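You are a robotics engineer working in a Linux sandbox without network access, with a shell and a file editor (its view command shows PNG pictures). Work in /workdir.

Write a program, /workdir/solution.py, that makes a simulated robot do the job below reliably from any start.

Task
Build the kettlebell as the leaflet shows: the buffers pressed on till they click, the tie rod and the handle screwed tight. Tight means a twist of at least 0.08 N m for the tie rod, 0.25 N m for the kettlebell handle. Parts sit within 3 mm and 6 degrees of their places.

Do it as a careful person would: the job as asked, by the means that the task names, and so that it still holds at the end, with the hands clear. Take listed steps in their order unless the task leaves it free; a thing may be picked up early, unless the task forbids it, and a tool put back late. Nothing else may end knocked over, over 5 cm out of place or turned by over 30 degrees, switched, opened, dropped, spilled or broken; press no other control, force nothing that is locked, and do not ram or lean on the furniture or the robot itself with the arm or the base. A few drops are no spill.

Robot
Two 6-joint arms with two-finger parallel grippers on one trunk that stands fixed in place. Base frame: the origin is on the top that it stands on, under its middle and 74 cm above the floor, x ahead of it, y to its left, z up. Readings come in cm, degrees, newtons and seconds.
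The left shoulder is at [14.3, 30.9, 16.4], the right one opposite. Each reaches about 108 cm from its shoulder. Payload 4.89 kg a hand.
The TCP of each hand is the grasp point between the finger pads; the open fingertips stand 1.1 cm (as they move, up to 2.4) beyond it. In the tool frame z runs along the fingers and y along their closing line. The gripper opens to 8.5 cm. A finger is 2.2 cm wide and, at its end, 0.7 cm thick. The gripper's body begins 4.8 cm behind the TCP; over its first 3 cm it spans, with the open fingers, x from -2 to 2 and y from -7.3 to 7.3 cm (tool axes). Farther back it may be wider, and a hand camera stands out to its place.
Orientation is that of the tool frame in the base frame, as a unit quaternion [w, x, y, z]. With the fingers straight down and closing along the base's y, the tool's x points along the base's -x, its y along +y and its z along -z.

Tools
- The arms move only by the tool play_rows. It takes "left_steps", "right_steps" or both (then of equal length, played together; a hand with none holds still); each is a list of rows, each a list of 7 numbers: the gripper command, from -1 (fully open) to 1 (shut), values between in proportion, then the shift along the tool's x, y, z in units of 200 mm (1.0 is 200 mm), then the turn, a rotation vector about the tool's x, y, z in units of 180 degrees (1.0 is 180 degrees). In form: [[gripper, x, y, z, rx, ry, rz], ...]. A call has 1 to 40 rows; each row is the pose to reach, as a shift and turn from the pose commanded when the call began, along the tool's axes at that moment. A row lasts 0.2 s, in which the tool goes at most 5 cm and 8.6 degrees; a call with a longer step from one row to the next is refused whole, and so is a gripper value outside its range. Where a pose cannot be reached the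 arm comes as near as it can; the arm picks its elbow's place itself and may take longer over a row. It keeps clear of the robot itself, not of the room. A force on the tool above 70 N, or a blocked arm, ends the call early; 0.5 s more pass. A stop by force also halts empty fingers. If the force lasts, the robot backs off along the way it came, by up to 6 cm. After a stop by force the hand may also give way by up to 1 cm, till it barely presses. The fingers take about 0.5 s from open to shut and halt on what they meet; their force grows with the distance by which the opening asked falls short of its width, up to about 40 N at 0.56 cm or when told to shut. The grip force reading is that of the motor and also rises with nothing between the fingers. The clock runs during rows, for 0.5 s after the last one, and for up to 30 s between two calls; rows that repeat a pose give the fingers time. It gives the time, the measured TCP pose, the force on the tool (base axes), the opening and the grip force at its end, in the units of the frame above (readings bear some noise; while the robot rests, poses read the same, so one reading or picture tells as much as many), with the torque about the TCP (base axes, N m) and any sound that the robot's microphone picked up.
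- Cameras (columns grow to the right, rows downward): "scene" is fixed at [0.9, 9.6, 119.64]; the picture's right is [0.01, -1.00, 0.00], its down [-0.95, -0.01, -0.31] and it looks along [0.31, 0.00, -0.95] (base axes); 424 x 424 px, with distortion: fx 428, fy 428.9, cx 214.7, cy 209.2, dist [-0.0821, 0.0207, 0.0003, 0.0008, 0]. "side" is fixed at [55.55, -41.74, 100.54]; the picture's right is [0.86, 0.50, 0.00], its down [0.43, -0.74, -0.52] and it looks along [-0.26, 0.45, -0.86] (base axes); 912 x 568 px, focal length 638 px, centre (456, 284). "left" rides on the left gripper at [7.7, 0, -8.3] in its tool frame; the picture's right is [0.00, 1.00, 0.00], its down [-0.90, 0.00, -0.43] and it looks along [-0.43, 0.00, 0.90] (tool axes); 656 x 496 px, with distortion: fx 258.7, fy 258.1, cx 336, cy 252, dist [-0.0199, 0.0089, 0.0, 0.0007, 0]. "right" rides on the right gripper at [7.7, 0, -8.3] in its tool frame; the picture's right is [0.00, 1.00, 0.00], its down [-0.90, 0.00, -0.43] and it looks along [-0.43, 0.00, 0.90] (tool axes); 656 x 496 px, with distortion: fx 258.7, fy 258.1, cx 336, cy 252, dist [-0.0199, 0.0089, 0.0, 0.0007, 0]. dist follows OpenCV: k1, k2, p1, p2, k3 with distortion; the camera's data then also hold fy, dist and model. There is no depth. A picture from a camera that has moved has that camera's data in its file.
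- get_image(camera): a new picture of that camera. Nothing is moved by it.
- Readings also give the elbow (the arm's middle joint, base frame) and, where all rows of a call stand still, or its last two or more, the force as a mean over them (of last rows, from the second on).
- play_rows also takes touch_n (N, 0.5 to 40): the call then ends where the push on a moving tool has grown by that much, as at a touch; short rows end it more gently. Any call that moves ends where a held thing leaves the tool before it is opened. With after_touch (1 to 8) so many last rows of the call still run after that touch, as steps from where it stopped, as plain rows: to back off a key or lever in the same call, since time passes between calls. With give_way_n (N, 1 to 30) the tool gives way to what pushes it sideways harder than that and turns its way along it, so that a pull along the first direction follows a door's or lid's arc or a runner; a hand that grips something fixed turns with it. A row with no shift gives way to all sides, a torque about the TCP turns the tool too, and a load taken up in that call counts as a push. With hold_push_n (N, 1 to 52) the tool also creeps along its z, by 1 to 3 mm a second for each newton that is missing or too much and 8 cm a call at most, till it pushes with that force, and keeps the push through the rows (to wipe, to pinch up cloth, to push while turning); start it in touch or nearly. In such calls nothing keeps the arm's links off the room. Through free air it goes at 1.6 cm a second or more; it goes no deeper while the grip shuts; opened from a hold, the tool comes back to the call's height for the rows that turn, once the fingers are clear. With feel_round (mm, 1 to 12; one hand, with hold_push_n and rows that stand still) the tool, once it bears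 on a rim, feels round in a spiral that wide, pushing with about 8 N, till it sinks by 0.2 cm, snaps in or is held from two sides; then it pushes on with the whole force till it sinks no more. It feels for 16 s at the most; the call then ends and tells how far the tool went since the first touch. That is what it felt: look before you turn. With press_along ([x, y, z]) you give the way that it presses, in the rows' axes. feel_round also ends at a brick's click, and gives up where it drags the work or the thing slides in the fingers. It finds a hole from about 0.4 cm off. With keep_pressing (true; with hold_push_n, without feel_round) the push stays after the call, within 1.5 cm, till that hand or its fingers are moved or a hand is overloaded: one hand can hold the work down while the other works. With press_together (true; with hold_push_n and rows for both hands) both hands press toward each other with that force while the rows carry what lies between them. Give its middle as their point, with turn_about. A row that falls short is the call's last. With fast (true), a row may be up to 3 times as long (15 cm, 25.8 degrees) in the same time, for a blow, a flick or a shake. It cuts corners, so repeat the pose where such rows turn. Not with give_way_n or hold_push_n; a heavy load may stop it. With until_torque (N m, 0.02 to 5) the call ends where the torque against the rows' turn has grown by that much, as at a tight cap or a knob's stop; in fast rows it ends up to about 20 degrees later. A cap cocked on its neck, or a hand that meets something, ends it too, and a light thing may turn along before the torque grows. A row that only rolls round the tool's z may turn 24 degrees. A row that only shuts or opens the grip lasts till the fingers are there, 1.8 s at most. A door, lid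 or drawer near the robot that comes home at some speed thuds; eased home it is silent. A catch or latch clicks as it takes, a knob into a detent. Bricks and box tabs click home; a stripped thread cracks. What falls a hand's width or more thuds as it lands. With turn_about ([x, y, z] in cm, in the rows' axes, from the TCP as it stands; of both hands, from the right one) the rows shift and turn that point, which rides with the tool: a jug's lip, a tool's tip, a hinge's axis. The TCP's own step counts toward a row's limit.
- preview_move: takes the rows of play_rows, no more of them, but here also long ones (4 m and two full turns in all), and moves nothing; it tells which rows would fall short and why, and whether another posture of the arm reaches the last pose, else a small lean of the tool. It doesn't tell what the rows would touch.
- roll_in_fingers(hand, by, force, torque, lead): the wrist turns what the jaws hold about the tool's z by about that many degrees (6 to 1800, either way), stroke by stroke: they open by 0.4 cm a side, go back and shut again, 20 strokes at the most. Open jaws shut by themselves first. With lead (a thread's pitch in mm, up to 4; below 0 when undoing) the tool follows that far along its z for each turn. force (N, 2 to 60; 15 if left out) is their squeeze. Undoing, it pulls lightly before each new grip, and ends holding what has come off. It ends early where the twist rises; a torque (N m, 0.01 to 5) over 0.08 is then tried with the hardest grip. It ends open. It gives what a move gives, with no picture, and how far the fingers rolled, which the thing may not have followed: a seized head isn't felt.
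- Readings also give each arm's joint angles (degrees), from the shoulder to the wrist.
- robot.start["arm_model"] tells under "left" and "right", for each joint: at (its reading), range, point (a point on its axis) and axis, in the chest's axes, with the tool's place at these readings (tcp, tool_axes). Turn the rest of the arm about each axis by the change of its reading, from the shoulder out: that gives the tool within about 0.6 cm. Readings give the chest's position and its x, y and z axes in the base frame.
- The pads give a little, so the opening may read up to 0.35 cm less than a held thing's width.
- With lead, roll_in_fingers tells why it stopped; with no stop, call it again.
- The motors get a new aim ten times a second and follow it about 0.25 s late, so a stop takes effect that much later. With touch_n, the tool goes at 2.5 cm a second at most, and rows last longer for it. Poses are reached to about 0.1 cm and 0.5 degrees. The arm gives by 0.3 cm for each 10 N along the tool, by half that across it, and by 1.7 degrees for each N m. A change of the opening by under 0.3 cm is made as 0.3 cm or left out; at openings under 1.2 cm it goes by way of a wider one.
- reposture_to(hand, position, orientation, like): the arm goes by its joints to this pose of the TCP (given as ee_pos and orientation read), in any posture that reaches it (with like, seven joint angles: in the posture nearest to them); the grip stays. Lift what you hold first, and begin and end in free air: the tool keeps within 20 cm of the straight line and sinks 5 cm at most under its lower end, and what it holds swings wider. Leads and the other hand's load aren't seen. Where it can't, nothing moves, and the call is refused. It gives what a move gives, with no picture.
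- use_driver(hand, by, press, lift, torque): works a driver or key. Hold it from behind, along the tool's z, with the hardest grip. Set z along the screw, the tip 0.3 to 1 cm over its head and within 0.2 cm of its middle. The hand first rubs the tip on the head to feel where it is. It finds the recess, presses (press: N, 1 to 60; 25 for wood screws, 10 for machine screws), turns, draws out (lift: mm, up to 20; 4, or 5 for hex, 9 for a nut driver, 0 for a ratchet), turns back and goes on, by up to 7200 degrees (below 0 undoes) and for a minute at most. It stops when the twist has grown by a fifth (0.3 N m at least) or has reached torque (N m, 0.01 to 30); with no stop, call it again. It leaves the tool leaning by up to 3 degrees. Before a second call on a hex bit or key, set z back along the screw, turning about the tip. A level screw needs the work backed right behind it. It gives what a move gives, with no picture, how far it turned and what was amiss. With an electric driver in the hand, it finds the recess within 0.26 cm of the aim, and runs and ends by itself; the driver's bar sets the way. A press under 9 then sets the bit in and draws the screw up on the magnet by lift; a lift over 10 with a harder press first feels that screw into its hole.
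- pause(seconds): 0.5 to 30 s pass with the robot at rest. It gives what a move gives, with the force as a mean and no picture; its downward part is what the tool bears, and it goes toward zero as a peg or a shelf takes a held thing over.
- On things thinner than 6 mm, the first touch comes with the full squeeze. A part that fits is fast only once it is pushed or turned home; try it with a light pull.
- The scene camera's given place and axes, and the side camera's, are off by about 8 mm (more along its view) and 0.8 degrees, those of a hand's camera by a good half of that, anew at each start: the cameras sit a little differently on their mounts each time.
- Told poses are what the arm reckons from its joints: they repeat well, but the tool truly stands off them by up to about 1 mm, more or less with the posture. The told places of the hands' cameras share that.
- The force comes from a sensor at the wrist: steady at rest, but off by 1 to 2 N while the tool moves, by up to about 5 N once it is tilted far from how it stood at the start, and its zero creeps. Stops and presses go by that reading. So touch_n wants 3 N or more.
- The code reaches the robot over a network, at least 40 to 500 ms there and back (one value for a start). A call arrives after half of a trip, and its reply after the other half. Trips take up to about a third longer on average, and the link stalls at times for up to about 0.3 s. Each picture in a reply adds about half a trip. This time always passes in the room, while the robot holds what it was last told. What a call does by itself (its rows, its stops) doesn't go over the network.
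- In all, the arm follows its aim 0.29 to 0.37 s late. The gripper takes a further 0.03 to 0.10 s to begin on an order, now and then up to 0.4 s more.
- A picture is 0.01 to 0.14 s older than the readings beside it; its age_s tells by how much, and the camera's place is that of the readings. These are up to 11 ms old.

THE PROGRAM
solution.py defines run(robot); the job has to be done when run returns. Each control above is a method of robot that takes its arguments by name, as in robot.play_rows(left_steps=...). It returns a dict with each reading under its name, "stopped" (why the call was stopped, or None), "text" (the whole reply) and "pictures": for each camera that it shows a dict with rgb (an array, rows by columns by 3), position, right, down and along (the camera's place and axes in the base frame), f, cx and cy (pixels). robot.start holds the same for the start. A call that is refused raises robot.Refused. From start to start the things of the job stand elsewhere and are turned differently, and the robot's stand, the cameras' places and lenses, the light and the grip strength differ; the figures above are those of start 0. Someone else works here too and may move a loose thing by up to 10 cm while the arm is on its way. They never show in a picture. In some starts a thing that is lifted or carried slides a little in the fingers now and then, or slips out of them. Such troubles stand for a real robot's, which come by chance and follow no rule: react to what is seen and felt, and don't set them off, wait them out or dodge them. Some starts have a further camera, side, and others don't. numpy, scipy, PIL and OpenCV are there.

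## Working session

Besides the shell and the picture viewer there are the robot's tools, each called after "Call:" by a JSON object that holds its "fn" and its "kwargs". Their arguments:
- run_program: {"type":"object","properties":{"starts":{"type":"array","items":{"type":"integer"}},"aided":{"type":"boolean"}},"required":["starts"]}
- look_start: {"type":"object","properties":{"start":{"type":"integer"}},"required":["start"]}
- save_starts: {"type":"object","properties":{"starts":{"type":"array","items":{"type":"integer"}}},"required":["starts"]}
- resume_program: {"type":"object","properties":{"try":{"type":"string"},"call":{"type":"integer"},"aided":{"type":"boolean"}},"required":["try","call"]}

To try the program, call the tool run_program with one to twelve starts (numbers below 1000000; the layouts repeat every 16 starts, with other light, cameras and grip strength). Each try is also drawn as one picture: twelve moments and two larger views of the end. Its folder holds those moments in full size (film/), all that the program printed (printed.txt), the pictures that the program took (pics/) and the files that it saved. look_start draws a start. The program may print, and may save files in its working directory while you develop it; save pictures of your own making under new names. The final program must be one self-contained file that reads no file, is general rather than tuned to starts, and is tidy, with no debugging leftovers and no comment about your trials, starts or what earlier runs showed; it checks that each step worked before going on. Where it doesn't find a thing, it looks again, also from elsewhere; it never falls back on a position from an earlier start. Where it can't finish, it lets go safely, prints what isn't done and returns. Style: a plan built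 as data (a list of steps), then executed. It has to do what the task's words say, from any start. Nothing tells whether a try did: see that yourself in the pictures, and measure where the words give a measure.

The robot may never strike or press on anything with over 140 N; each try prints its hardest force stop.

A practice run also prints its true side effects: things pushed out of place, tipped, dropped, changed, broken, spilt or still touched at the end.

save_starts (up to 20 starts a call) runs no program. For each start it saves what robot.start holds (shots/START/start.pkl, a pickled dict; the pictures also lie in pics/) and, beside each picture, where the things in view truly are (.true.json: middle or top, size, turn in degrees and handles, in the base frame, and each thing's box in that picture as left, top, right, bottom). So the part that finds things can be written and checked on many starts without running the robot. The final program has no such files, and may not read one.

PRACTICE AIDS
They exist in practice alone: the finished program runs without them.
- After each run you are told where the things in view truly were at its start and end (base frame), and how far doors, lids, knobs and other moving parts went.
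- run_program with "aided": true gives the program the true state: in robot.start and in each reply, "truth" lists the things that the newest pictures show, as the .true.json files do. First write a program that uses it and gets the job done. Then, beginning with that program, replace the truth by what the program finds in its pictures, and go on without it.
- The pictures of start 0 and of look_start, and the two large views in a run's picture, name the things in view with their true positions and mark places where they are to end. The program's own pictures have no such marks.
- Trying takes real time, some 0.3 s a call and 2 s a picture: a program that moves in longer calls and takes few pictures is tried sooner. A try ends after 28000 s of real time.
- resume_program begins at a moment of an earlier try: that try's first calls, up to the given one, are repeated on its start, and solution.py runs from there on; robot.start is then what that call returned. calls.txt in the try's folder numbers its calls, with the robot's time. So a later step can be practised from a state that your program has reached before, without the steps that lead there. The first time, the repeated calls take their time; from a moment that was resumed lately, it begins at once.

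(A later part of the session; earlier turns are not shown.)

```bash
cd /workdir && cat src/p1.py
```

```text
"""Builds the kettlebell of the leaflet with two arms and their hand cameras.

Lengths are in cm, angles in degrees, forces in N and torques in N m; places
are in the robot's base frame. A part's own frame has its origin in the middle
of its foot and its z along its axis. The job itself is PLAN, at the end.
"""
import copy
import itertools
import math
from dataclasses import dataclass, replace

import cv2
import numpy as np
from scipy import ndimage
from scipy.spatial.distance import cdist
from scipy.spatial.transform import Rotation

HANDS = ("left", "right")
OTHER = {"left": "right", "right": "left"}
X, Y, Z = np.eye(3)


class Setback(Exception):
    """An attempt failed in a way that allows another one; a place tells where to look again."""

    def __init__(self, reason, place=None):
        super().__init__(reason)
        self.place = place


class NoWay(Setback):
    """A pose was not reached, for want of a free path."""


class Stuck(Exception):
    """The job cannot go on."""


# ---------------------------------------------------------------- geometry

def turn(vector):
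    """The matrix of a rotation vector."""
    return Rotation.from_rotvec(np.radians(vector)).as_matrix()


def turn_vector(matrix):
    return np.degrees(Rotation.from_matrix(matrix).as_rotvec())


def about(axis, angles):
    """The matrices of turns about axis 0, 1 or 2, for any array of angles."""
    a = np.radians(angles)
    i, j = (axis + 1) % 3, (axis + 2) % 3
    m = np.zeros(np.shape(a) + (3, 3))
    m[..., axis, axis] = 1
    m[..., i, i] = m[..., j, j] = np.cos(a)
    m[..., j, i], m[..., i, j] = np.sin(a), -np.sin(a)
    return m


def dot(a, b):
    return np.einsum("...i,...i", a, b)


def length(v):
    return np.sqrt(dot(v, v))


def unit(v):
    return v / (length(v)[..., None] + 1e-9)


def heading(angle):
    """Level unit vectors at these angles from the x axis."""
    return about(2, angle)[..., 0]


def bearing(v):
    return math.degrees(math.atan2(v[1], v[0]))


def wrap(angle, period=360):
    return (angle + period / 2) % period - period / 2


class Pose:
    """A place p and an orientation R; `@` chains poses or maps points."""

    def __init__(self, p=(0, 0, 0), R=np.eye(3)):
        self.p, self.R = np.array(p, float), R

    def __matmul__(self, other):
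        if isinstance(other, Pose):
            return Pose(self @ other.p, self.R @ other.R)
        return np.asarray(other) @ self.R.T + self.p

    def inverse(self):
        return Pose(-self.p @ self.R, self.R.T)

    def shifted(self, by):
        return Pose(self.p + by, self.R)

    def raised(self, by):
        return self.shifted(by * Z)

    def toward(self, other, share):
        spin = turn_vector(self.R.T @ other.R)
        return Pose(self.p + share * (other.p - self.p), self.R @ turn(share * spin))

    def gap(self, other):
        """The distance and the angle to another pose."""
        return length(self.p - other.p), length(turn_vector(self.R.T @ other.R))

    @property
    def yaw(self):
        return bearing(self.R[:, 0])

    @property
    def lean(self):
        """The angle of its z axis from straight up."""
        return math.degrees(math.acos(np.clip(self.R[2, 2], -1, 1)))


def upright(p, yaw=0):
    return Pose(p, about(2, yaw))


def downward(p, yaw=0, tilt=0):
    """A tool pose with the fingers down; a tilt swings them toward the camera's side."""
    return Pose(p, about(2, yaw) @ np.diag([-1., 1, -1]) @ about(1, tilt))


# ---------------------------------------------------------------- the arms

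SHOULDER = np.array([6, -42, 16.4])  # of the right arm; the left one is its mirror image
UPPER_ARM, FOREARM, WRIST_SIDE, WRIST_AHEAD, WRIST_TO_TCP = 42.5, 39.2, 13.4, 10, 24.2
TOOL_AT_ZERO = np.array([[-1., 0, 0], [0, 0, 1], [0, 1, 0]])
MIRROR = {"left": np.array([1., -1, 1]), "right": np.ones(3)}
JOINT_RANGE = np.array([[-165, -90, 10, -60, 15, -170], [165, 108, 157.5, 268, 165, 170]])
FULL_OPENING = 8.5


def joints_for(hand, pose):
    """The joint angles that reach a tool pose with the elbow up, or None."""
    m = MIRROR[hand]
    R = pose.R * np.outer(m, m)
    wrist = pose.p * m - WRIST_TO_TCP * R[:, 2] - SHOULDER
    reach = math.hypot(wrist[0], wrist[1])
    if reach < WRIST_SIDE + 2:
        return None
    q1 = bearing(wrist) - math.degrees(math.asin(WRIST_SIDE / reach))
    R = about(2, -q1) @ R
    q5 = math.degrees(math.acos(np.clip(R[1, 2], -1, 1)))
    pitch = math.atan2(-R[0, 2], -R[2, 2])
    out = math.sqrt(reach ** 2 - WRIST_SIDE ** 2) - WRIST_AHEAD * math.cos(pitch)
    up = wrist[2] + WRIST_AHEAD * math.sin(pitch)
    bend = (out ** 2 + up ** 2 - UPPER_ARM ** 2 - FOREARM ** 2) / (2 * UPPER_ARM * FOREARM)
    if abs(bend) > 1:
        return None
    q3 = math.acos(bend)
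    q2 = math.atan2(out, up) - math.atan2(FOREARM * math.sin(q3), UPPER_ARM + FOREARM * bend)
    q4 = wrap(math.degrees(q2 + q3 - pitch) - 104) + 104
    roll = (about(1, math.degrees(pitch)) @ about(0, -q5)).T @ R @ TOOL_AT_ZERO.T
    q6 = math.degrees(math.atan2(roll[0, 2], roll[0, 0]))
    q = np.array([q1, math.degrees(q2), math.degrees(q3), q4, q5, q6])
    return q if np.all((q > JOINT_RANGE[0]) & (q < JOINT_RANGE[1])) else None


def link_frames(hand, q):
    """Places (n, 5, 3) and axes (n, 5, 3, 3) of the four links and the tool, for n postures."""
    q = np.atleast_2d(q)
    A = about(2, q[:, 0])
    B = A @ about(1, q[:, 1])
    C = B @ about(1, q[:, 2])
    D = C @ about(1, -q[:, 3])
    E = D @ about(0, -q[:, 4]) @ about(1, q[:, 5]) @ TOOL_AT_ZERO
    shoulder = np.tile(SHOULDER, (len(q), 1))
    elbow = shoulder + UPPER_ARM * B[..., 2]
    wrist = elbow + FOREARM * C[..., 2] + WRIST_SIDE * A[..., 1]
    tcp = wrist + WRIST_AHEAD * D[..., 0] + WRIST_TO_TCP * E[..., 2]
    m = MIRROR[hand]
    return (np.stack([shoulder, shoulder, elbow, wrist, tcp], 1) * m,
            np.stack([A, B, C, D, E * m], 1) * m[:, None])


def tool_poses(hand, q):
    places, axes = link_frames(hand, q)
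    return [Pose(p, R) for p, R in zip(places[:, 4], axes[:, 4])]


def fingertip(opening):
    """How far the fingertips stand beyond the TCP."""
    return math.sqrt(5.715 ** 2 - (opening / 2 - 0.49) ** 2) - 3.29


# ---------------------------------------------------------------- collision model

def beads(*rods):
    """Balls (x, y, z, radius) strung along each rod (one end, other end, radius)."""
    balls = []
    for a, b, r in rods:
        count = math.ceil(length(np.subtract(a, b)) / r) + 1
        balls += [[*p, r] for p in np.linspace(a, b, count)]
    return np.array(balls)


LINKS = (
    beads(((0, 0, -16), (0, 0, -13), 7.7), ((0, 0, -9), (0, 0, 2.5), 6.5)),
    beads(((0, 7, 0), (0, 16, 0), 6.5), ((0, 13.8, 6), (0, 13.8, 37), 5.2),
          ((0, 1, 42.5), (0, 16, 42.5), 6.5)),
    beads(((0, 0.7, 6), (0, 0.7, 35), 4.3), ((0, -1.5, 39.2), (0, 9, 39.2), 4.6)),
    beads(((-2, 0, 0), (6, 0, 0), 4.6)),
)
COLUMN, _, FOREARM_END, WRIST = np.cumsum([len(link) for link in LINKS])
NO_BALLS = np.zeros((0, 4))
PALM = beads(((0, 0, -26.5), (0, 0, -9.5), 4.5),
             ((8, -1.2, -9.8), (8, 1.2, -9.8), 2.4), ((5, 0, -12), (5, 0, -12), 2.6),
             ((-5.5, -1.5, -10), (-5.5, 1.5, -10), 3))
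MAST = beads(((0, 0, 0), (0, 0, 3), 5.3), ((-12, -1.2, 8.5), (5.5, -1.2, 8.5), 2.7),
             ((-12, 1.2, 8.5), (5.5, 1.2, 8.5), 2.7), ((0, 0, 11), (-15, 0, 70), 3.2),
             ((-15, 0, 72), (-6, 0, 92), 6), ((0, -5, 100), (0, 5, 100), 13))


def finger_balls(opening):
    """The balls of both fingers in the tool frame, down to the pads' lowest edges."""
    tip, y = fingertip(opening), opening / 2
    rods = [((x, y + 0.3, tip - 0.5), (x, y + 0.3, tip - 1.5), 0.55) for x in (-0.7, 0, 0.7)]
    rods += [((x, y + 0.5, tip - 2.3), (x, y + 0.7, tip - 3.2), 0.85) for x in (-0.5, 0.5)]
    rods += [((0, y + 1.2, tip - 4.9), (0, 5 + 0.1 * opening, -6.6), 1.9)]
    one = beads(*rods)
    return np.vstack([one, one * [1, -1, 1, 1]])


def arm_balls(hand, q, on_tool):
    """The balls (n, m, 4) of an arm's links and of what rides on its tool, for n postures."""
    places, axes = link_frames(hand, q)
    groups = []
    for k, balls in enumerate((*LINKS, on_tool)):
        centres = places[:, None, k] + balls[:, :3] @ axes[:, k].transpose(0, 2, 1)
        groups.append(np.dstack([centres, np.broadcast_to(balls[:, 3], centres.shape[:2])]))
    return np.concatenate(groups, axis=1).astype(np.float32)


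def ball_gaps(a, b):
    """For each set of balls in a (n, m, 4), its least gap to the balls b (k, 4)."""
    flat = a.reshape(-1, 4)
    gaps = (cdist(flat[:, :3], b[:, :3]) - b[:, 3]).min(axis=1, initial=99) - flat[:, 3]
    return gaps.reshape(a.shape[:2]).min(axis=1)


@dataclass
class Room:
    """The bench, given by the corner of its two walls, which may lie farther left by the doubt."""
    corner: tuple = (65, 54)
    doubt: float = 18

    def gaps(self, balls):
        """For each set of balls, its gaps to the leaflet, both walls and the bench on the right."""
        x, y, z, r = np.moveaxis(balls - [*self.corner, 0, 0], -1, 0)
        leaflet = np.max([0.86 * (-20.6 - x) + 0.51 * z, z - 26.5, -81 - y, y + 39 - self.doubt], axis=0)
        clutter = np.max([x + 56, y + 125 - self.doubt, z - 32], axis=0)
        return (np.array([leaflet, -x, -y, clutter]) - r).min(axis=-1).T
```

```bash
cd /workdir && cat src/p2.py
```

```text
# ---------------------------------------------------------------- the parts
# An outline maps places of an eye (..., 1, 3) to points on a part's contours,
# their tangents, and whether they face the eye; all in the part's own frame.

SEAT_RING = 4.1
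SEATS = SEAT_RING * heading(np.arange(0, 360, 60))


def edge(points, tangents, face, wall, graze=0.07):
    """A sharp edge between a face and a wall; left out where the wall shows as a mere sliver."""
    def outline(eye):
        ray = unit(eye - points)
        to_face, to_wall = dot(ray, face), dot(ray, wall)
        return points + 0 * ray, tangents + 0 * ray, (to_face * to_wall < 0) | (to_wall > graze)
    return outline


def rim(radius, z, face=1, wall=1, count=None, graze=0.07):
    """The edge of a face that looks up (1) or down (-1), at an outer (1) or inner (-1) wall."""
    out = heading(np.linspace(0, 360, count or round(14 + 7 * radius), endpoint=False))
    return edge(radius * out + z * Z, np.cross(Z, out), face * Z, wall * out, graze)


def hexagon(radius, z, face=1, wall=1):
    """The same for the rounded hexagon that runs at this distance round the six seats."""
    angles, shares = [-15, 0, 15] + [30] * 7, np.r_[0, 0, 0, np.linspace(0, 1, 7)][:, None]
    out = np.vstack([heading(np.add(angles, 60 * k)) for k in range(6)])
    spine = np.vstack([SEATS[k - 1] + shares * (SEATS[k] - SEATS[k - 1]) for k in (1, 2, 3, 4, 5, 0)])
    return edge(spine + radius * out + z * Z, np.cross(Z, out), face * Z, wall * out)


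def streak(a, b, count):
    """A straight line that shows from all sides."""
    return edge(np.linspace(a, b, count), unit(np.subtract(b, a)), Z, -Z)


def bar(points, radius):
    """Both silhouettes of a round bar along these points."""
    tangents = np.tile(unit(np.gradient(points, axis=0)), (2, 1))
    sides = np.repeat([[1], [-1]], len(points), axis=0)
    points = np.tile(points, (2, 1))

    def outline(eye):
        ray = eye - points
        ray = ray - tangents * dot(ray, tangents)[..., None]
        sine = (radius / length(ray)[..., None]).clip(max=1)
        out = sine * unit(ray) + sides * np.sqrt(1 - sine ** 2) * np.cross(tangents, unit(ray))
        return points + radius * out, tangents + 0 * ray, sine[..., 0] < 0.8
    return outline


def barrel(radius, low, high, count):
    return bar(np.linspace(low * Z, high * Z, count), radius)


def dome(radius, centre, low, high):
    """The silhouette of a ball, between two heights."""
    cosines, sines, _ = heading(np.arange(0, 360, 4)).T[..., None]

    def outline(eye):
        ray = eye - centre * Z
        sine = (radius / length(ray)[..., None]).clip(max=1)
        u = unit(np.cross(ray, X))
        v = np.cross(unit(ray), u)
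        out = sine * unit(ray) + np.sqrt(1 - sine ** 2) * (cosines * u + sines * v)
        points = centre * Z + radius * out
        return points, cosines * v - sines * u, (points[..., 2] > low) & (points[..., 2] < high)
    return outline


def below(opening, z, inner):
    """What shows of an outline through a round opening at height z."""
    def outline(eye):
        points, tangents, seen = inner(eye)
        crossing = points + (eye - points) * (z - points[..., 2:]) / (eye[..., 2:] - points[..., 2:])
        return points, tangents, seen & (length(crossing[..., :2]) < opening - 0.15)
    return outline


def from_end(z, face, inner):
    """An outline that shows only to an eye beyond the end face at height z."""
    def outline(eye):
        points, tangents, seen = inner(eye)
        return points, tangents, seen & (face * (eye[..., 2] - z) > 0)
    return outline


def moved(inner, by):
    def outline(eye):
        points, tangents, seen = inner(eye - by)
        return points + by, tangents, seen
    return outline


def joined(*outlines):
    def outline(eye):
        points, tangents, seen = zip(*(part(eye) for part in outlines))
        return np.concatenate(points, -2), np.concatenate(tangents, -2), np.concatenate(seen, -1)
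    return outline


def handle_loop(count):
    """The middle line of the handle's bar, a trapezium with round corners, from boss to boss."""
    slant = 12.44
    corners = (((3.53, 0, 3.74), 2.06, -90, -slant), ((3.21, 0, 6.74), 3.01, -slant, 90))
    half = np.vstack([(2.6, 0, 1.68), *(centre + radius * heading(np.linspace(a, b, 12))[:, [0, 2, 1]]
                                        for centre, radius, a, b in corners)])
    line = np.vstack([half, half[::-1] * [-1, 1, 1]])
    run = np.r_[0, np.cumsum(length(np.diff(line, axis=0)))]
    return np.transpose([np.interp(np.linspace(0, run[-1], count), run, c) for c in line.T])


def red(r, g, b, white):
    return r > 1.6 * np.maximum(g, b) + 5


def yellow(r, g, b, white):
    return (g > 1.3 * b + 3) & (r > 0.95 * g) & (r < 1.5 * g)


def blue(r, g, b, white):
    return (b > 1.7 * r + 5) & (b > 1.3 * g)


def dark(r, g, b, white):
    return np.maximum(r, b) < 0.55 * white


def grey(r, g, b, white):
    return (np.abs(r - b) < 0.25 * g) & (g > 0.25 * white)


@dataclass(eq=False)
class Kind:
    name: str
    outline: object
    tint: object          # tells the pixels that have its colour
    core: np.ndarray      # points inside it
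    body: np.ndarray      # balls that cover it
    radius: float         # it stays within this of its z axis
    rests: tuple          # how it can rest, best first, each with the turn that brings it round
    telltale: object = None   # the outline that tells its two ends apart

    @property
    def middle(self):
        return self.core.mean(axis=0)


def lying(pitch, z):
    return Pose(z * Z, about(0, pitch))


def girdle(radius, z, size, count):
    return np.c_[radius * heading(np.arange(count) * 360 / count) + z * Z, np.full(count, size)]


HOLE = rim(1.77, 2.8, wall=-1, count=18)
TUBE_TOP = joined(rim(1.285, 5.6), rim(0.83, 5.6, wall=-1))
WEIGHT_TOP = joined(rim(1.68, 6.85), rim(0.57, 7.42, count=12))
BUFFER_TOP = rim(1.155, 1.14, count=30, graze=1)
BOWL = joined(rim(8.18, 6.6, graze=0.35), dome(8.18, 6.6, 1, 6.6), rim(7.66, 6.6, wall=-1))
ROD_TIP = joined(barrel(0.475, 14.0, 15.6, 6), rim(0.345, 15.93))
BENCH = joined(streak((0, -118.5, 0), (-80, -118.5, 0), 30), streak((0, -118.5, 0), (0, 0, 0), 40),
               streak((0, 0, 0), (-80, 0, 0), 30), streak((-80, -118.5, 0), (-80, 0, 0), 30),
               streak((-20.6, -80.8, 0), (-20.6, -39, 0), 20))

BASE = Kind(
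    "base",
    joined(BOWL, below(7.66, 6.6, joined(hexagon(2.17, 4.4, wall=-1), rim(0.5, 2.4, wall=-1)))),
    dark, girdle(5.5, 5, 0, 8)[:, :3], girdle(6.3, 4.6, 2.2, 18), 8.2, ((Pose(), 60),))
CARRIER = Kind(
    "carrier",
    joined(hexagon(2.09, 2.8), hexagon(2.05, 0, face=-1), TUBE_TOP, *(moved(HOLE, seat) for seat in SEATS)),
    yellow, girdle(1.9, 2.5, 0, 6)[:, :3],
    np.vstack([girdle(4.6, 1.5, 1.9, 12), beads(((0, 0, 1.5), (0, 0, 4.5), 1.5))]), 6.2, ((Pose(), 60),))
WEIGHT = Kind(
    "weight",
    joined(WEIGHT_TOP, barrel(1.69, 0.6, 6.4, 9), rim(1.67, 0.03, face=-1)),
    grey, np.array([2 * Z, 4.88 * Z]), beads(((0, 0, 1.5), (0, 0, 5.8), 1.85)), 1.7,
    ((Pose(), 0), (lying(90, 1.69), 180)),
    from_end(6.85, 1, joined(barrel(0.57, 7.1, 7.3, 2), rim(0.57, 7.42, count=12))))
BUFFER = Kind(
    "buffer",
    joined(BUFFER_TOP, rim(1.16, 0.05, face=-1, count=30, graze=1), barrel(1.19, 0.4, 0.8, 2)),
    red, np.array([0.59 * Z]), girdle(0.5, 0.6, 0.8, 5), 1.2,
    ((Pose(), 0), (lying(90, 1.19), 180)), from_end(-2, -1, rim(0.55, 0, face=-1, wall=-1)))
ROD = Kind(
    "tie rod",
    joined(barrel(0.75, 2.5, 12.3, 22), rim(0.75, 1.27, face=-1, count=30), ROD_TIP),
    yellow, np.array([5.5 * Z, 8.4 * Z]), beads(((0, 0, 0.7), (0, 0, 15.2), 0.85)), 0.75,
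    ((Pose(), 0), (lying(90, 0.75), 180)), ROD_TIP)
SHELL = Kind(
    "shell",
    joined(dome(8.14, 0.74, 1.0, 8.0), rim(2.167, 9.85), rim(0.54, 9.85, wall=-1)),
    blue, girdle(4.5, 5, 0, 6)[:, :3],
    np.vstack([girdle(4.3, 3.2, 3.8, 8), [[0, 0, 5, 4], [0, 0, 8, 2.6]]]), 8.2, ((Pose(), 0),))
HANDLE = Kind(
    "handle",
    joined(bar(handle_loop(56), 1.277), barrel(2.03, 0.2, 0.4, 2), rim(2.03, 0, face=-1), rim(2.03, 2.96)),
    dark, handle_loop(12), np.vstack([np.c_[handle_loop(24), np.full(24, 1.4)], [0, 0, 1.5, 2.3]]), 8.1,
    ((lying(96.4, 2.4), 360),))


# ---------------------------------------------------------------- seeing

def grain(image):
    """How sure an edge is near each pixel, as a vector at twice its normal's angle."""
    image = cv2.GaussianBlur(image, (0, 0), 0.7)
    gx, gy = (cv2.Sobel(image, -1, *order, scale=1 / 8) for order in ((1, 0), (0, 1)))
    xx, yy, xy = dot(gx, gx), dot(gy, gy), dot(gx, gy)
    return cv2.GaussianBlur(np.dstack([xx - yy, 2 * xy]) / (xx + yy + 4)[..., None], (0, 0), 1.3)


class View:
    """A picture of a hand camera, with the tools' poses and a coarse depth map of what hides things."""
    CELL = 4

    def __init__(self, picture, hand, tools, mounts):
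        self.hand, self.tools, self.mounts = hand, tools, mounts
        self.image = cv2.GaussianBlur(picture["rgb"].astype(np.float32), (0, 0), 0.6)
        self.grain = grain(self.image)
        self.focus = np.array([picture["f"], picture.get("fy", picture["f"])])
        self.centre = np.array([picture["cx"], picture["cy"]])
        self.lens = np.array(picture.get("dist", np.zeros(5)))
        self.size = np.array(self.image.shape[1::-1])
        self.white = np.percentile(self.image[::8, ::8, 1], 85)
        cells = np.mgrid[:self.size[1] // self.CELL + 1, :self.size[0] // self.CELL + 1][::-1]
        flat = ((np.dstack(cells) + 0.5) * self.CELL - self.centre) / self.focus
        self.rays = unit(np.dstack([flat, np.ones(flat.shape[:2])])).astype(np.float32)
        self.depth = np.full(flat.shape[:2], np.inf)

    def behind(self, balls):
        """The same view, with whatever lies behind these balls counted as hidden."""
        centres, radii = self.camera.inverse() @ balls[:, :3], balls[:, 3]
        ahead = centres[:, 2] > np.maximum(radii, 0.5 * length(centres) - radii)
        along = self.rays @ centres[ahead].T.astype(np.float32)
        hit = along > np.sqrt(dot(centres, centres)[ahead] - radii[ahead] ** 2)
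        view = copy.copy(self)
        view.depth = np.minimum(self.depth, np.where(hit, along, np.inf).min(axis=-1, initial=np.inf))
        return view

    @property
    def camera(self):
        return self.tools[self.hand] @ self.mounts[self.hand]

    def project(self, points):
        """Pixels of points in the camera's frame, and whether they are in plain view."""
        flat = (points[..., :2] / points[..., 2:].clip(1)).clip(-3, 3)
        x, y, square = flat[..., :1], flat[..., 1:], dot(flat, flat)[..., None]
        k1, k2, p1, p2, k3 = self.lens
        flat = flat * (1 + square * (k1 + square * (k2 + square * k3)) + 2 * p1 * y + 2 * p2 * x)
        pixels = (flat + square * [p2, p1]) * self.focus + self.centre
        inside = np.all((pixels > 4) & (pixels < self.size - 5), axis=-1) & (points[..., 2] > 1)
        return pixels, inside & (self.pick(self.depth, pixels / self.CELL - 0.5) > length(points))

    @staticmethod
    def pick(image, pixels):
        column, row = np.moveaxis(np.rint(pixels).astype(int), -1, 0)
        return image[row.clip(0, image.shape[0] - 1), column.clip(0, image.shape[1] - 1)]

    def trace(self, outline, pose, camera=None):
        """Pixels, normals and visibility of an outline; the pose may have many places."""
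        camera = camera or self.camera
        eye = ((camera.p - pose.p) @ pose.R)[..., None, :]
        points, tangents, seen = outline(eye)
        R = pose.R.T @ camera.R
        points, tangents = (points - eye) @ R, tangents @ R
        pixels, clear = self.project(points)
        along = tangents[..., :2] * points[..., 2:] - points[..., :2] * tangents[..., 2:]
        return pixels, unit(along)[..., ::-1] * [1, -1], seen & clear

    def tinted(self, tint):
        return tint(*np.moveaxis(self.image, -1, 0), self.white)

    def edges(self, pixels, normals, span):
        """Offsets along the normals to the best edges within a span, and whether there is one."""
        offsets = np.arange(-span - 1.5, span + 1.6, 0.25)
        line = pixels[:, None] + offsets[:, None] * normals[:, None]
        side = normals[:, None, ::-1] * [1, -1]
        profile = sum(cv2.remap(self.image, (line + k * side).astype(np.float32), None, cv2.INTER_LINEAR,
                                borderMode=cv2.BORDER_REPLICATE) for k in (-1, 0, 1)) / 3
        slope = 4 * length(ndimage.gaussian_filter1d(profile, 2, axis=1, order=1))
        before, here, after = slope[:, 5:-7], slope[:, 6:-6], slope[:, 7:-5]
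        merit = here * ((here > before) & (here >= after)) / (1 + (1.5 * offsets[6:-6] / span) ** 2)
        best = np.arange(len(pixels)), merit.argmax(axis=1)
        shift = (after - before)[best] / np.maximum((2 * here - before - after)[best], 1e-6) / 8
        return offsets[6:-6][best[1]] + shift.clip(-0.2, 0.2), (merit[best] > 0) & (here[best] > 2)


def nudged(pose, x):
    """A pose shifted by x[:3] and turned by x[3:], about its own origin."""
    return Pose(pose.p + x[:3], turn(x[3:6]) @ pose.R)


def adjust(views, trace, spread, spans):
    """Finds the numbers x, each 0 give or take its spread, for which trace(view, x) lies on
    the pictures' edges. Also gives, for each view, the points seen and those on an edge."""
    spread = np.array(spread, float)
    x, steps = np.zeros(len(spread)), np.diag(spread)[spread > 0]
    for span in spans:
        misses, slopes, counts = [], [], []
        for view in views:
            pixels, normals, seen = trace(view, x)
            offsets, found = view.edges(pixels, normals, span)
            use = seen & found
            misses.append(offsets[use])
            slopes.append(np.transpose([1e3 * dot(trace(view, x + step / 1e3)[0] - pixels, normals)[use]
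                                        for step in steps]))
            counts.append((seen.sum(), (use & (np.abs(offsets) < 0.8)).sum()))
        miss, slope = np.concatenate(misses), np.vstack(slopes)
        scaled, move = x[spread > 0] / spread[spread > 0], np.zeros(len(steps))
        for _ in range(10):
            weighted = slope.T / (0.3 + (span / 5) ** 2) / (1 + ((miss - slope @ move) * 5 / span) ** 2)
            move = np.linalg.solve(weighted @ slope + np.eye(len(steps)), weighted @ miss - scaled)
        x = x + move @ steps
    return x, np.array(counts)


def support(counts):
    """The share of an outline's points that lie on edges; few points count for less."""
    seen, matched = counts.sum(axis=0)
    return matched / (seen + 8)


def fit(views, outline, pose, spread, spans=(5, 3, 2, 1.5)):
    """The pose near a guess that puts an outline on the pictures' edges, and its support."""
    x, counts = adjust(views, lambda view, x: view.trace(outline, nudged(pose, x)), spread, spans)
    return nudged(pose, x), support(counts)


def right_way_round(views, kind, pose):
    """The pose as it is, or with the part's ends swapped where its telltale shows so."""
    def evidence(candidate):
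        _, counts = adjust(views, lambda view, x: view.trace(kind.telltale, nudged(candidate, x)),
                           (0.05, 0.05, 0, 0, 0, 0), (2, 1.5))
        return counts[:, 1].sum() - 0.4 * counts[:, 0].sum()

    if kind.telltale is None or (pose.lean < 10 and kind is not BUFFER):
        return pose
    swapped = pose @ Pose(2 * kind.middle, about(0, 180))
    return swapped if evidence(swapped) > evidence(pose) + 1 else pose


def likeness(views, outline, middle, places, R):
    """How well an outline, at each of many places, runs along edges."""
    total, count = np.zeros((2, len(places)))
    for view in views:
        shown = np.flatnonzero(view.project(view.camera.inverse() @ (places + R @ middle))[1])
        for some in np.array_split(shown, len(shown) // 2000 + 1):
            pixels, normals, seen = view.trace(outline, Pose(places[some], R))
            nx, ny = np.moveaxis(normals, -1, 0)
            cosine, sine = np.moveaxis(view.pick(view.grain, pixels), -1, 0)
            total[some] += dot(cosine * (nx * nx - ny * ny) + sine * 2 * nx * ny, seen)
            count[some] += seen.sum(axis=-1)
    return total / (count + 20)


def table_grid(low, high, cell):
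    return np.dstack(np.meshgrid(*map(np.arange, low, high, (cell, cell)), 0, indexing="ij"))


def search(views, kind, rest, period, low, high, tries):
    """Poses in which a kind may rest between two corners, each with its support.
    Its colour narrows down the places and turns; among these its outline decides."""
    cell, margin = 0.5, 20
    grid = table_grid(np.subtract(low, margin * cell), np.add(high, margin * cell), cell)
    hits, looks = np.zeros((2, *grid.shape[:2]))
    for view in views:
        pixels, seen = view.project(view.camera.inverse() @ (grid + (rest @ kind.middle) * Z))
        hits += seen & view.pick(view.tinted(kind.tint), pixels)
        looks += seen
    hull = hits / (looks + 0.1)
    if kind.tint is dark:
        hull += 0.25 - ndimage.uniform_filter(hull, 61).clip(0.25)
    places = grid[margin:-margin, margin:-margin] + rest.p
    best, turns = np.zeros((2, *places.shape[:2]))
    for yaw in np.arange(0, max(period, 1), 7.5 if kind.radius > 2 or kind is ROD else 15):
        R = about(2, yaw) @ rest.R
        cells = np.rint((kind.core - kind.middle) @ R[:2].T / cell).astype(int) + margin
        gate = np.mean([hull[i:i + len(best), j:j + best.shape[1]] for i, j in cells], axis=0) > 0.7
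        score = np.zeros(best.shape)
        score[gate] = likeness(views, kind.outline, kind.middle, places[gate] - R @ kind.middle * [1, 1, 0], R)
        turns[score > best], best = yaw, np.maximum(best, score)
    peaks = np.argwhere((best > 0.08) & (best == ndimage.maximum_filter(best, 7)))
    found = []
    for peak in sorted(map(tuple, peaks), key=lambda peak: -best[peak])[:tries]:
        R = about(2, turns[peak]) @ rest.R
        guess = Pose(places[peak] - R @ kind.middle * [1, 1, 0], R)
        found.append(fit(views, kind.outline, guess, (1, 1, 0, 0, 0, 8 * bool(period))))
    return found


def bench_corner(views):
    places = table_grid((56, 46), (82, 80), 0.5).reshape(-1, 3)
    score = likeness(views, BENCH, np.array([-40, -60, 0]), places, np.eye(3))
    return places[score.argmax(), :2] if score.max() > 0.25 else None


def calibrated(views, mount, outline, pose):
    """The mount of a camera, and the pose of an upright thing that it saw from many sides."""
    def trace(view, x):
        camera = view.tools[view.hand] @ nudged(mount, x[6:])
        return view.trace(outline, nudged(pose, x), camera=camera)

    spread = (1, 1, 0, 0, 0, 5, 0.5, 0.5, 0.5, 0.6, 0.6, 0.6)
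    x, counts = adjust(views, trace, spread, (12, 8, 6, 4, 3, 2, 1.5, 1.5))
    return nudged(mount, x[6:]), nudged(pose, x), counts
```

```bash
cd /workdir && cat src/p3.py
```

```text
# ---------------------------------------------------------------- driving the arms

ROW_SHIFT, ROW_TURN, ROWS_PER_CALL = 4.5, 8.0, 20
POSE_NOISE = np.diag([0.04] * 3 + [math.radians(0.22)] * 3) ** 2


class Arms:
    """Plays poses as rows. Rows count from the commanded pose, which no reading tells,
    so a Kalman filter keeps track of it (the aim)."""

    def __init__(self, robot):
        self.robot, self.reading = robot, robot.start
        self.aim, self.doubt = {}, {}
        self.grip = {hand: 1 - 2 * min(self.opening(hand) / FULL_OPENING, 1) for hand in HANDS}
        for hand in HANDS:
            self.reset_aim(hand)

    def pose(self, hand):
        w, *xyz = self.reading[hand + "_orientation"]
        return Pose(self.reading[hand + "_ee_pos"], Rotation.from_quat([*xyz, w]).as_matrix())

    def joints(self, hand):
        return np.delete(self.reading[hand + "_joint angles"], 2)

    def opening(self, hand):
        return self.reading[hand + "_width"]

    def force(self, hand):
        return np.array(self.reading[hand + "_force"])

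    def torque(self, hand):
        return np.array(self.reading[hand + "_torque"])

    def heard(self, *words):
        lines = [line for line in self.reading["text"].splitlines() if line.startswith("heard")]
        return any(word in line for line in lines for word in words)

    def reset_aim(self, hand):
        self.aim[hand], self.doubt[hand] = self.pose(hand), 2 * POSE_NOISE

    def advance_aim(self, hand, target, free):
        carry = np.eye(6)
        carry[:3, 3:] = np.cross(np.eye(3), target.p - self.aim[hand].p).T
        doubt = carry @ self.doubt[hand] @ carry.T + 0.02 * POSE_NOISE
        if free:
            seen = self.pose(hand)
            miss = np.r_[seen.p - target.p, np.radians(turn_vector(seen.R @ target.R.T))]
            gain = doubt @ np.linalg.inv(doubt + POSE_NOISE)
            fix, doubt = gain @ miss, doubt - gain @ doubt
            target = Pose(target.p + fix[:3], turn(np.degrees(fix[3:])) @ target.R)
        self.aim[hand], self.doubt[hand] = target, doubt

    def rows(self, hand, poses):
        steps = (self.aim[hand].inverse() @ pose for pose in poses)
        return {hand + "_steps": [[self.grip[hand], *np.r_[step.p / 20, turn_vector(step.R) / 180].tolist()]
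                                  for step in steps]}

    def reaches(self, hand, poses):
        return not poses or "fall short" not in self.robot.preview_move(**self.rows(hand, poses))["text"]

    def play(self, hand, poses, free=True, **options):
        """One call; `free` says that the tool touches nothing. Returns why it stopped, or None."""
        self.reading = self.robot.play_rows(**self.rows(hand, poses), **options)
        start, stopped = self.aim[hand], self.reading["stopped"]
        if stopped and "left the tool" in stopped:
            self.reset_aim(hand)
            raise Setback("the part slipped out of the fingers")
        distance, angle = self.pose(hand).gap(poses[-1])
        if stopped and "row's line" in stopped:
            way = poses[-1].p - start.p
            share = (self.pose(hand).p - start.p) @ way / max(way @ way, 1e-6)
            self.advance_aim(hand, start.toward(poses[-1], share), free=False)
        elif stopped or "hold_push_n" in options or "give_way_n" in options:
            self.reset_aim(hand)
        elif free and (distance > 0.8 or angle > 2.5):
            self.reset_aim(hand)
            raise NoWay("the arm fell short")
        else:
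            self.advance_aim(hand, poses[-1], free)
        return stopped

    def follow(self, hand, poses, **options):
        calls = math.ceil(len(poses) / ROWS_PER_CALL)
        for k in range(calls):
            stopped = self.play(hand, poses[k * len(poses) // calls:(k + 1) * len(poses) // calls],
                                **options)
            if stopped:
                return stopped
        return None

    def line(self, hand, target, step=ROW_SHIFT, **options):
        distance, angle = self.aim[hand].gap(target)
        count = max(1, math.ceil(max(distance / step, angle / ROW_TURN)))
        poses = [self.aim[hand].toward(target, k / count) for k in range(1, count + 1)]
        return self.follow(hand, poses + [target], **options)

    def move(self, hand, target, step=ROW_SHIFT, **options):
        """A line that has to be played to its end."""
        stopped = self.line(hand, target, step, **options)
        if stopped:
            raise Setback(stopped)

    def rise(self, hand, by):
        self.move(hand, self.aim[hand].raised(by), step=2.5)

    def jaws(self, hand, opening):
        """Opens the fingers to this width; 0 grips."""
        self.grip[hand] = 1 - 2 * opening / FULL_OPENING
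        self.play(hand, [self.aim[hand]] * 2, free=False)


def joint_line(a, b, step=4):
    return np.linspace(a, b, max(2, math.ceil(np.abs(b - a).max() / step) + 1))


def refuges():
    """Postures in which an idle arm can wait, with its hand high."""
    shapes = ((-35, 115, 80), (-15, 95, 80), (5, 75, 80), (25, 55, 80), (0, 50, 50), (10, 25, 125))
    return np.array([[q1, q2, q3, q4, 90, 0] for q1 in range(-75, 121, 15) for q2, q3, q4 in shapes], float)


@dataclass
class Way:
    """Tool poses that are free to go through, how good that way is, and what it is for."""
    hand: str
    poses: list
    merit: float
    purpose: object


class Mover:
    """Finds and plays free paths, and has the other arm make way."""
    ARM_GAP, ROOM_GAP, THING_GAP, CLOSE_GAP, HIGH_FLOOR = 1.5, 1.0, 2.0, 0.4, 18.0

    def __init__(self, arms, obstacles):
        self.arms, self.obstacles = arms, obstacles
        self.room, self.floor = Room(), self.HIGH_FLOOR
        self.load = {hand: NO_BALLS for hand in HANDS}
        self.refuges = refuges()
        self.fixed = {hand: np.vstack([MAST, self.balls(OTHER[hand], np.zeros(6))[0, :COLUMN]])
                      for hand in HANDS}

    def balls(self, hand, q, opening=None):
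        """An arm as it is now, or empty with this opening."""
        load = self.load[hand] if opening is None else NO_BALLS
        return arm_balls(hand, q, np.vstack([PALM, finger_balls(opening or self.arms.opening(hand)), load]))

    def standing(self, hand):
        return self.balls(hand, self.arms.joints(hand))[0]

    def slack(self, hand, q, opening=None, ignore=()):
        """For each posture, the spare room toward the robot, the room's bounds, the things and the
        floor of travel. Given an opening, it is that of a hand at work close to things."""
        balls = self.balls(hand, q, opening)
        moving = balls[:, COLUMN:]
        own = balls[:, WRIST + 2:, None] - balls[:, None, :FOREARM_END - 5] * [1, 1, 1, -1]
        robot = np.minimum((length(own[..., :3]) - own[..., 3]).min(axis=(1, 2)),
                           ball_gaps(moving, self.fixed[hand]))
        things = ball_gaps(moving, self.obstacles(ignore)) - (self.CLOSE_GAP if opening else self.THING_GAP)
        height = (balls[..., 2] - balls[..., 3])[:, FOREARM_END:].min(axis=1)
        return np.c_[robot - self.ARM_GAP, self.room.gaps(moving) - self.ROOM_GAP, things,
                     20 * height if opening else height - self.floor]

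    def way(self, hand, poses, opening=None, ignore=(), cost=0, purpose=None):
        """The way through these poses, the better the roomier and nearer it is; None unless free."""
        postures = [joints_for(hand, pose) for pose in poses]
        if any(q is None for q in postures) or np.abs(np.diff(postures, axis=0)).max(initial=0) > 120:
            return None
        slack = self.slack(hand, np.array(postures), opening, ignore).min(axis=0)
        trip = np.abs(postures[0] - self.arms.joints(hand))
        merit = slack.clip(max=2.5).sum() - trip.max() / 150 - trip[1] / 100 - cost
        return Way(hand, poses, merit, purpose) if slack.min() >= 0 else None

    def paths(self, hand, a, b):
        """Joint paths from a to b: straight, then over raised or drawn-in postures."""
        ends = tool_poses(hand, np.array([a, b]))
        yield joint_line(a, b)
        for rise in (3, 7, 12, 18, 26):
            top = max(end.p[2] for end in ends) + rise - 3
            vias = [joints_for(hand, end.raised(max(0, top - end.p[2]))) for end in ends]
            if all(via is not None for via in vias):
                middle = (vias[0] + vias[1]) / 2
                for bow in (0, 15, -15, 30, -30):
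                    stops = [a, vias[0], middle + bow * np.array([0, 1, -1, 0, 0, 0]), vias[1], b]
                    yield np.vstack([joint_line(p, q)[:-1] for p, q in zip(stops, stops[1:])
                                     if np.abs(p - q).max() > 0.01] + [b])
        for via in self.refuges[np.argsort(np.abs(self.refuges - (a + b) / 2)[:, :3].sum(axis=1))]:
            via = np.r_[via[:5], (a[5] + b[5]) / 2]
            yield np.vstack([joint_line(a, via)[:-1], joint_line(via, b)])

    def route(self, hand, goal, avoid=None):
        """A free joint path to the goal, or None. No part of it is tighter than its ends."""
        start = self.arms.joints(hand)
        ends = self.slack(hand, np.array([start, goal]))
        least = ends.min(axis=0).clip(max=0) - 0.3
        if ends[1, :-2].min() < -0.5:
            return None
        if avoid is not None and ball_gaps(self.balls(hand, goal), avoid)[0] < self.ARM_GAP:
            return None
        for path in self.paths(hand, start, goal):
            if np.any((path < JOINT_RANGE[0] - 3) | (path > JOINT_RANGE[1] + 3)):
                continue
            if np.all(self.slack(hand, path) >= least):
                gaps = [9] if avoid is None else ball_gaps(self.balls(hand, path), avoid)
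                if min(gaps) >= min(self.ARM_GAP, gaps[0] - 0.3):
                    return path
        return None

    def hiding_places(self, hand, postures):
        """The postures of the other arm that keep out of these, nearest first."""
        other = OTHER[hand]
        here = self.arms.joints(other)
        swept = self.balls(hand, postures).reshape(-1, 4)
        swept = swept[swept[:, 3] > 1]
        places = self.refuges[self.slack(other, self.refuges).min(axis=1) > 1]
        places[:, 5] = here[5]
        places = np.vstack([here, places[np.argsort(np.abs(places - here)[:, :4].sum(axis=1))]])
        balls = self.balls(other, places)
        gaps = ball_gaps(balls[:, COLUMN:][:, balls[0, COLUMN:, 3] > 1], swept)
        wanted = min(5, gaps.max() - 0.3)
        return places[gaps >= max(wanted, self.ARM_GAP)]

    def make_way(self, hand, postures):
        other = OTHER[hand]
        for place in self.hiding_places(hand, postures)[:6]:
            if np.allclose(place, self.arms.joints(other)):
                return
            path = self.route(other, place, avoid=self.standing(hand))
            if path is not None:
                return self.drive(other, path)
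        raise NoWay("the other arm cannot make way")

    def drive(self, hand, path):
        fine = np.vstack([joint_line(p, q, 0.4)[1:] for p, q in zip(path, path[1:])])
        poses = tool_poses(hand, fine)
        rows, last = [], self.arms.aim[hand]
        for pose, after in zip(poses, poses[1:]):
            distance, angle = last.gap(after)
            if distance > ROW_SHIFT or angle > ROW_TURN:
                rows.append(last := pose)
        stopped = self.arms.follow(hand, rows + [poses[-1]] * 2)
        if stopped:
            raise Setback(stopped)

    def travel(self, hand, target, then=(), past=False):
        """Takes the tool to a pose. The other arm makes way, for the poses in `then` too,
        unless it is to be passed where it stands."""
        postures = [joints_for(hand, pose) for pose in (target, *then)]
        avoid = self.standing(OTHER[hand]) if past else None
        path = None if any(q is None for q in postures) else self.route(hand, postures[0], avoid)
        if path is None:
            raise NoWay("there is no free way")
        if not past:
            self.make_way(hand, np.vstack([path[min(3, len(path) - 1)::2], *postures]))
        self.drive(hand, path)

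    def enter(self, ways, past=False):
        """Travels to the start of the best way that can be got to, and returns that way or None."""
        for way in sorted(filter(None, ways), key=lambda way: -way.merit)[:40]:
            try:
                self.travel(way.hand, way.poses[0], way.poses[1:], past)
                if self.arms.reaches(way.hand, way.poses[1:]):
                    return way
            except NoWay:
                continue
        return None
```

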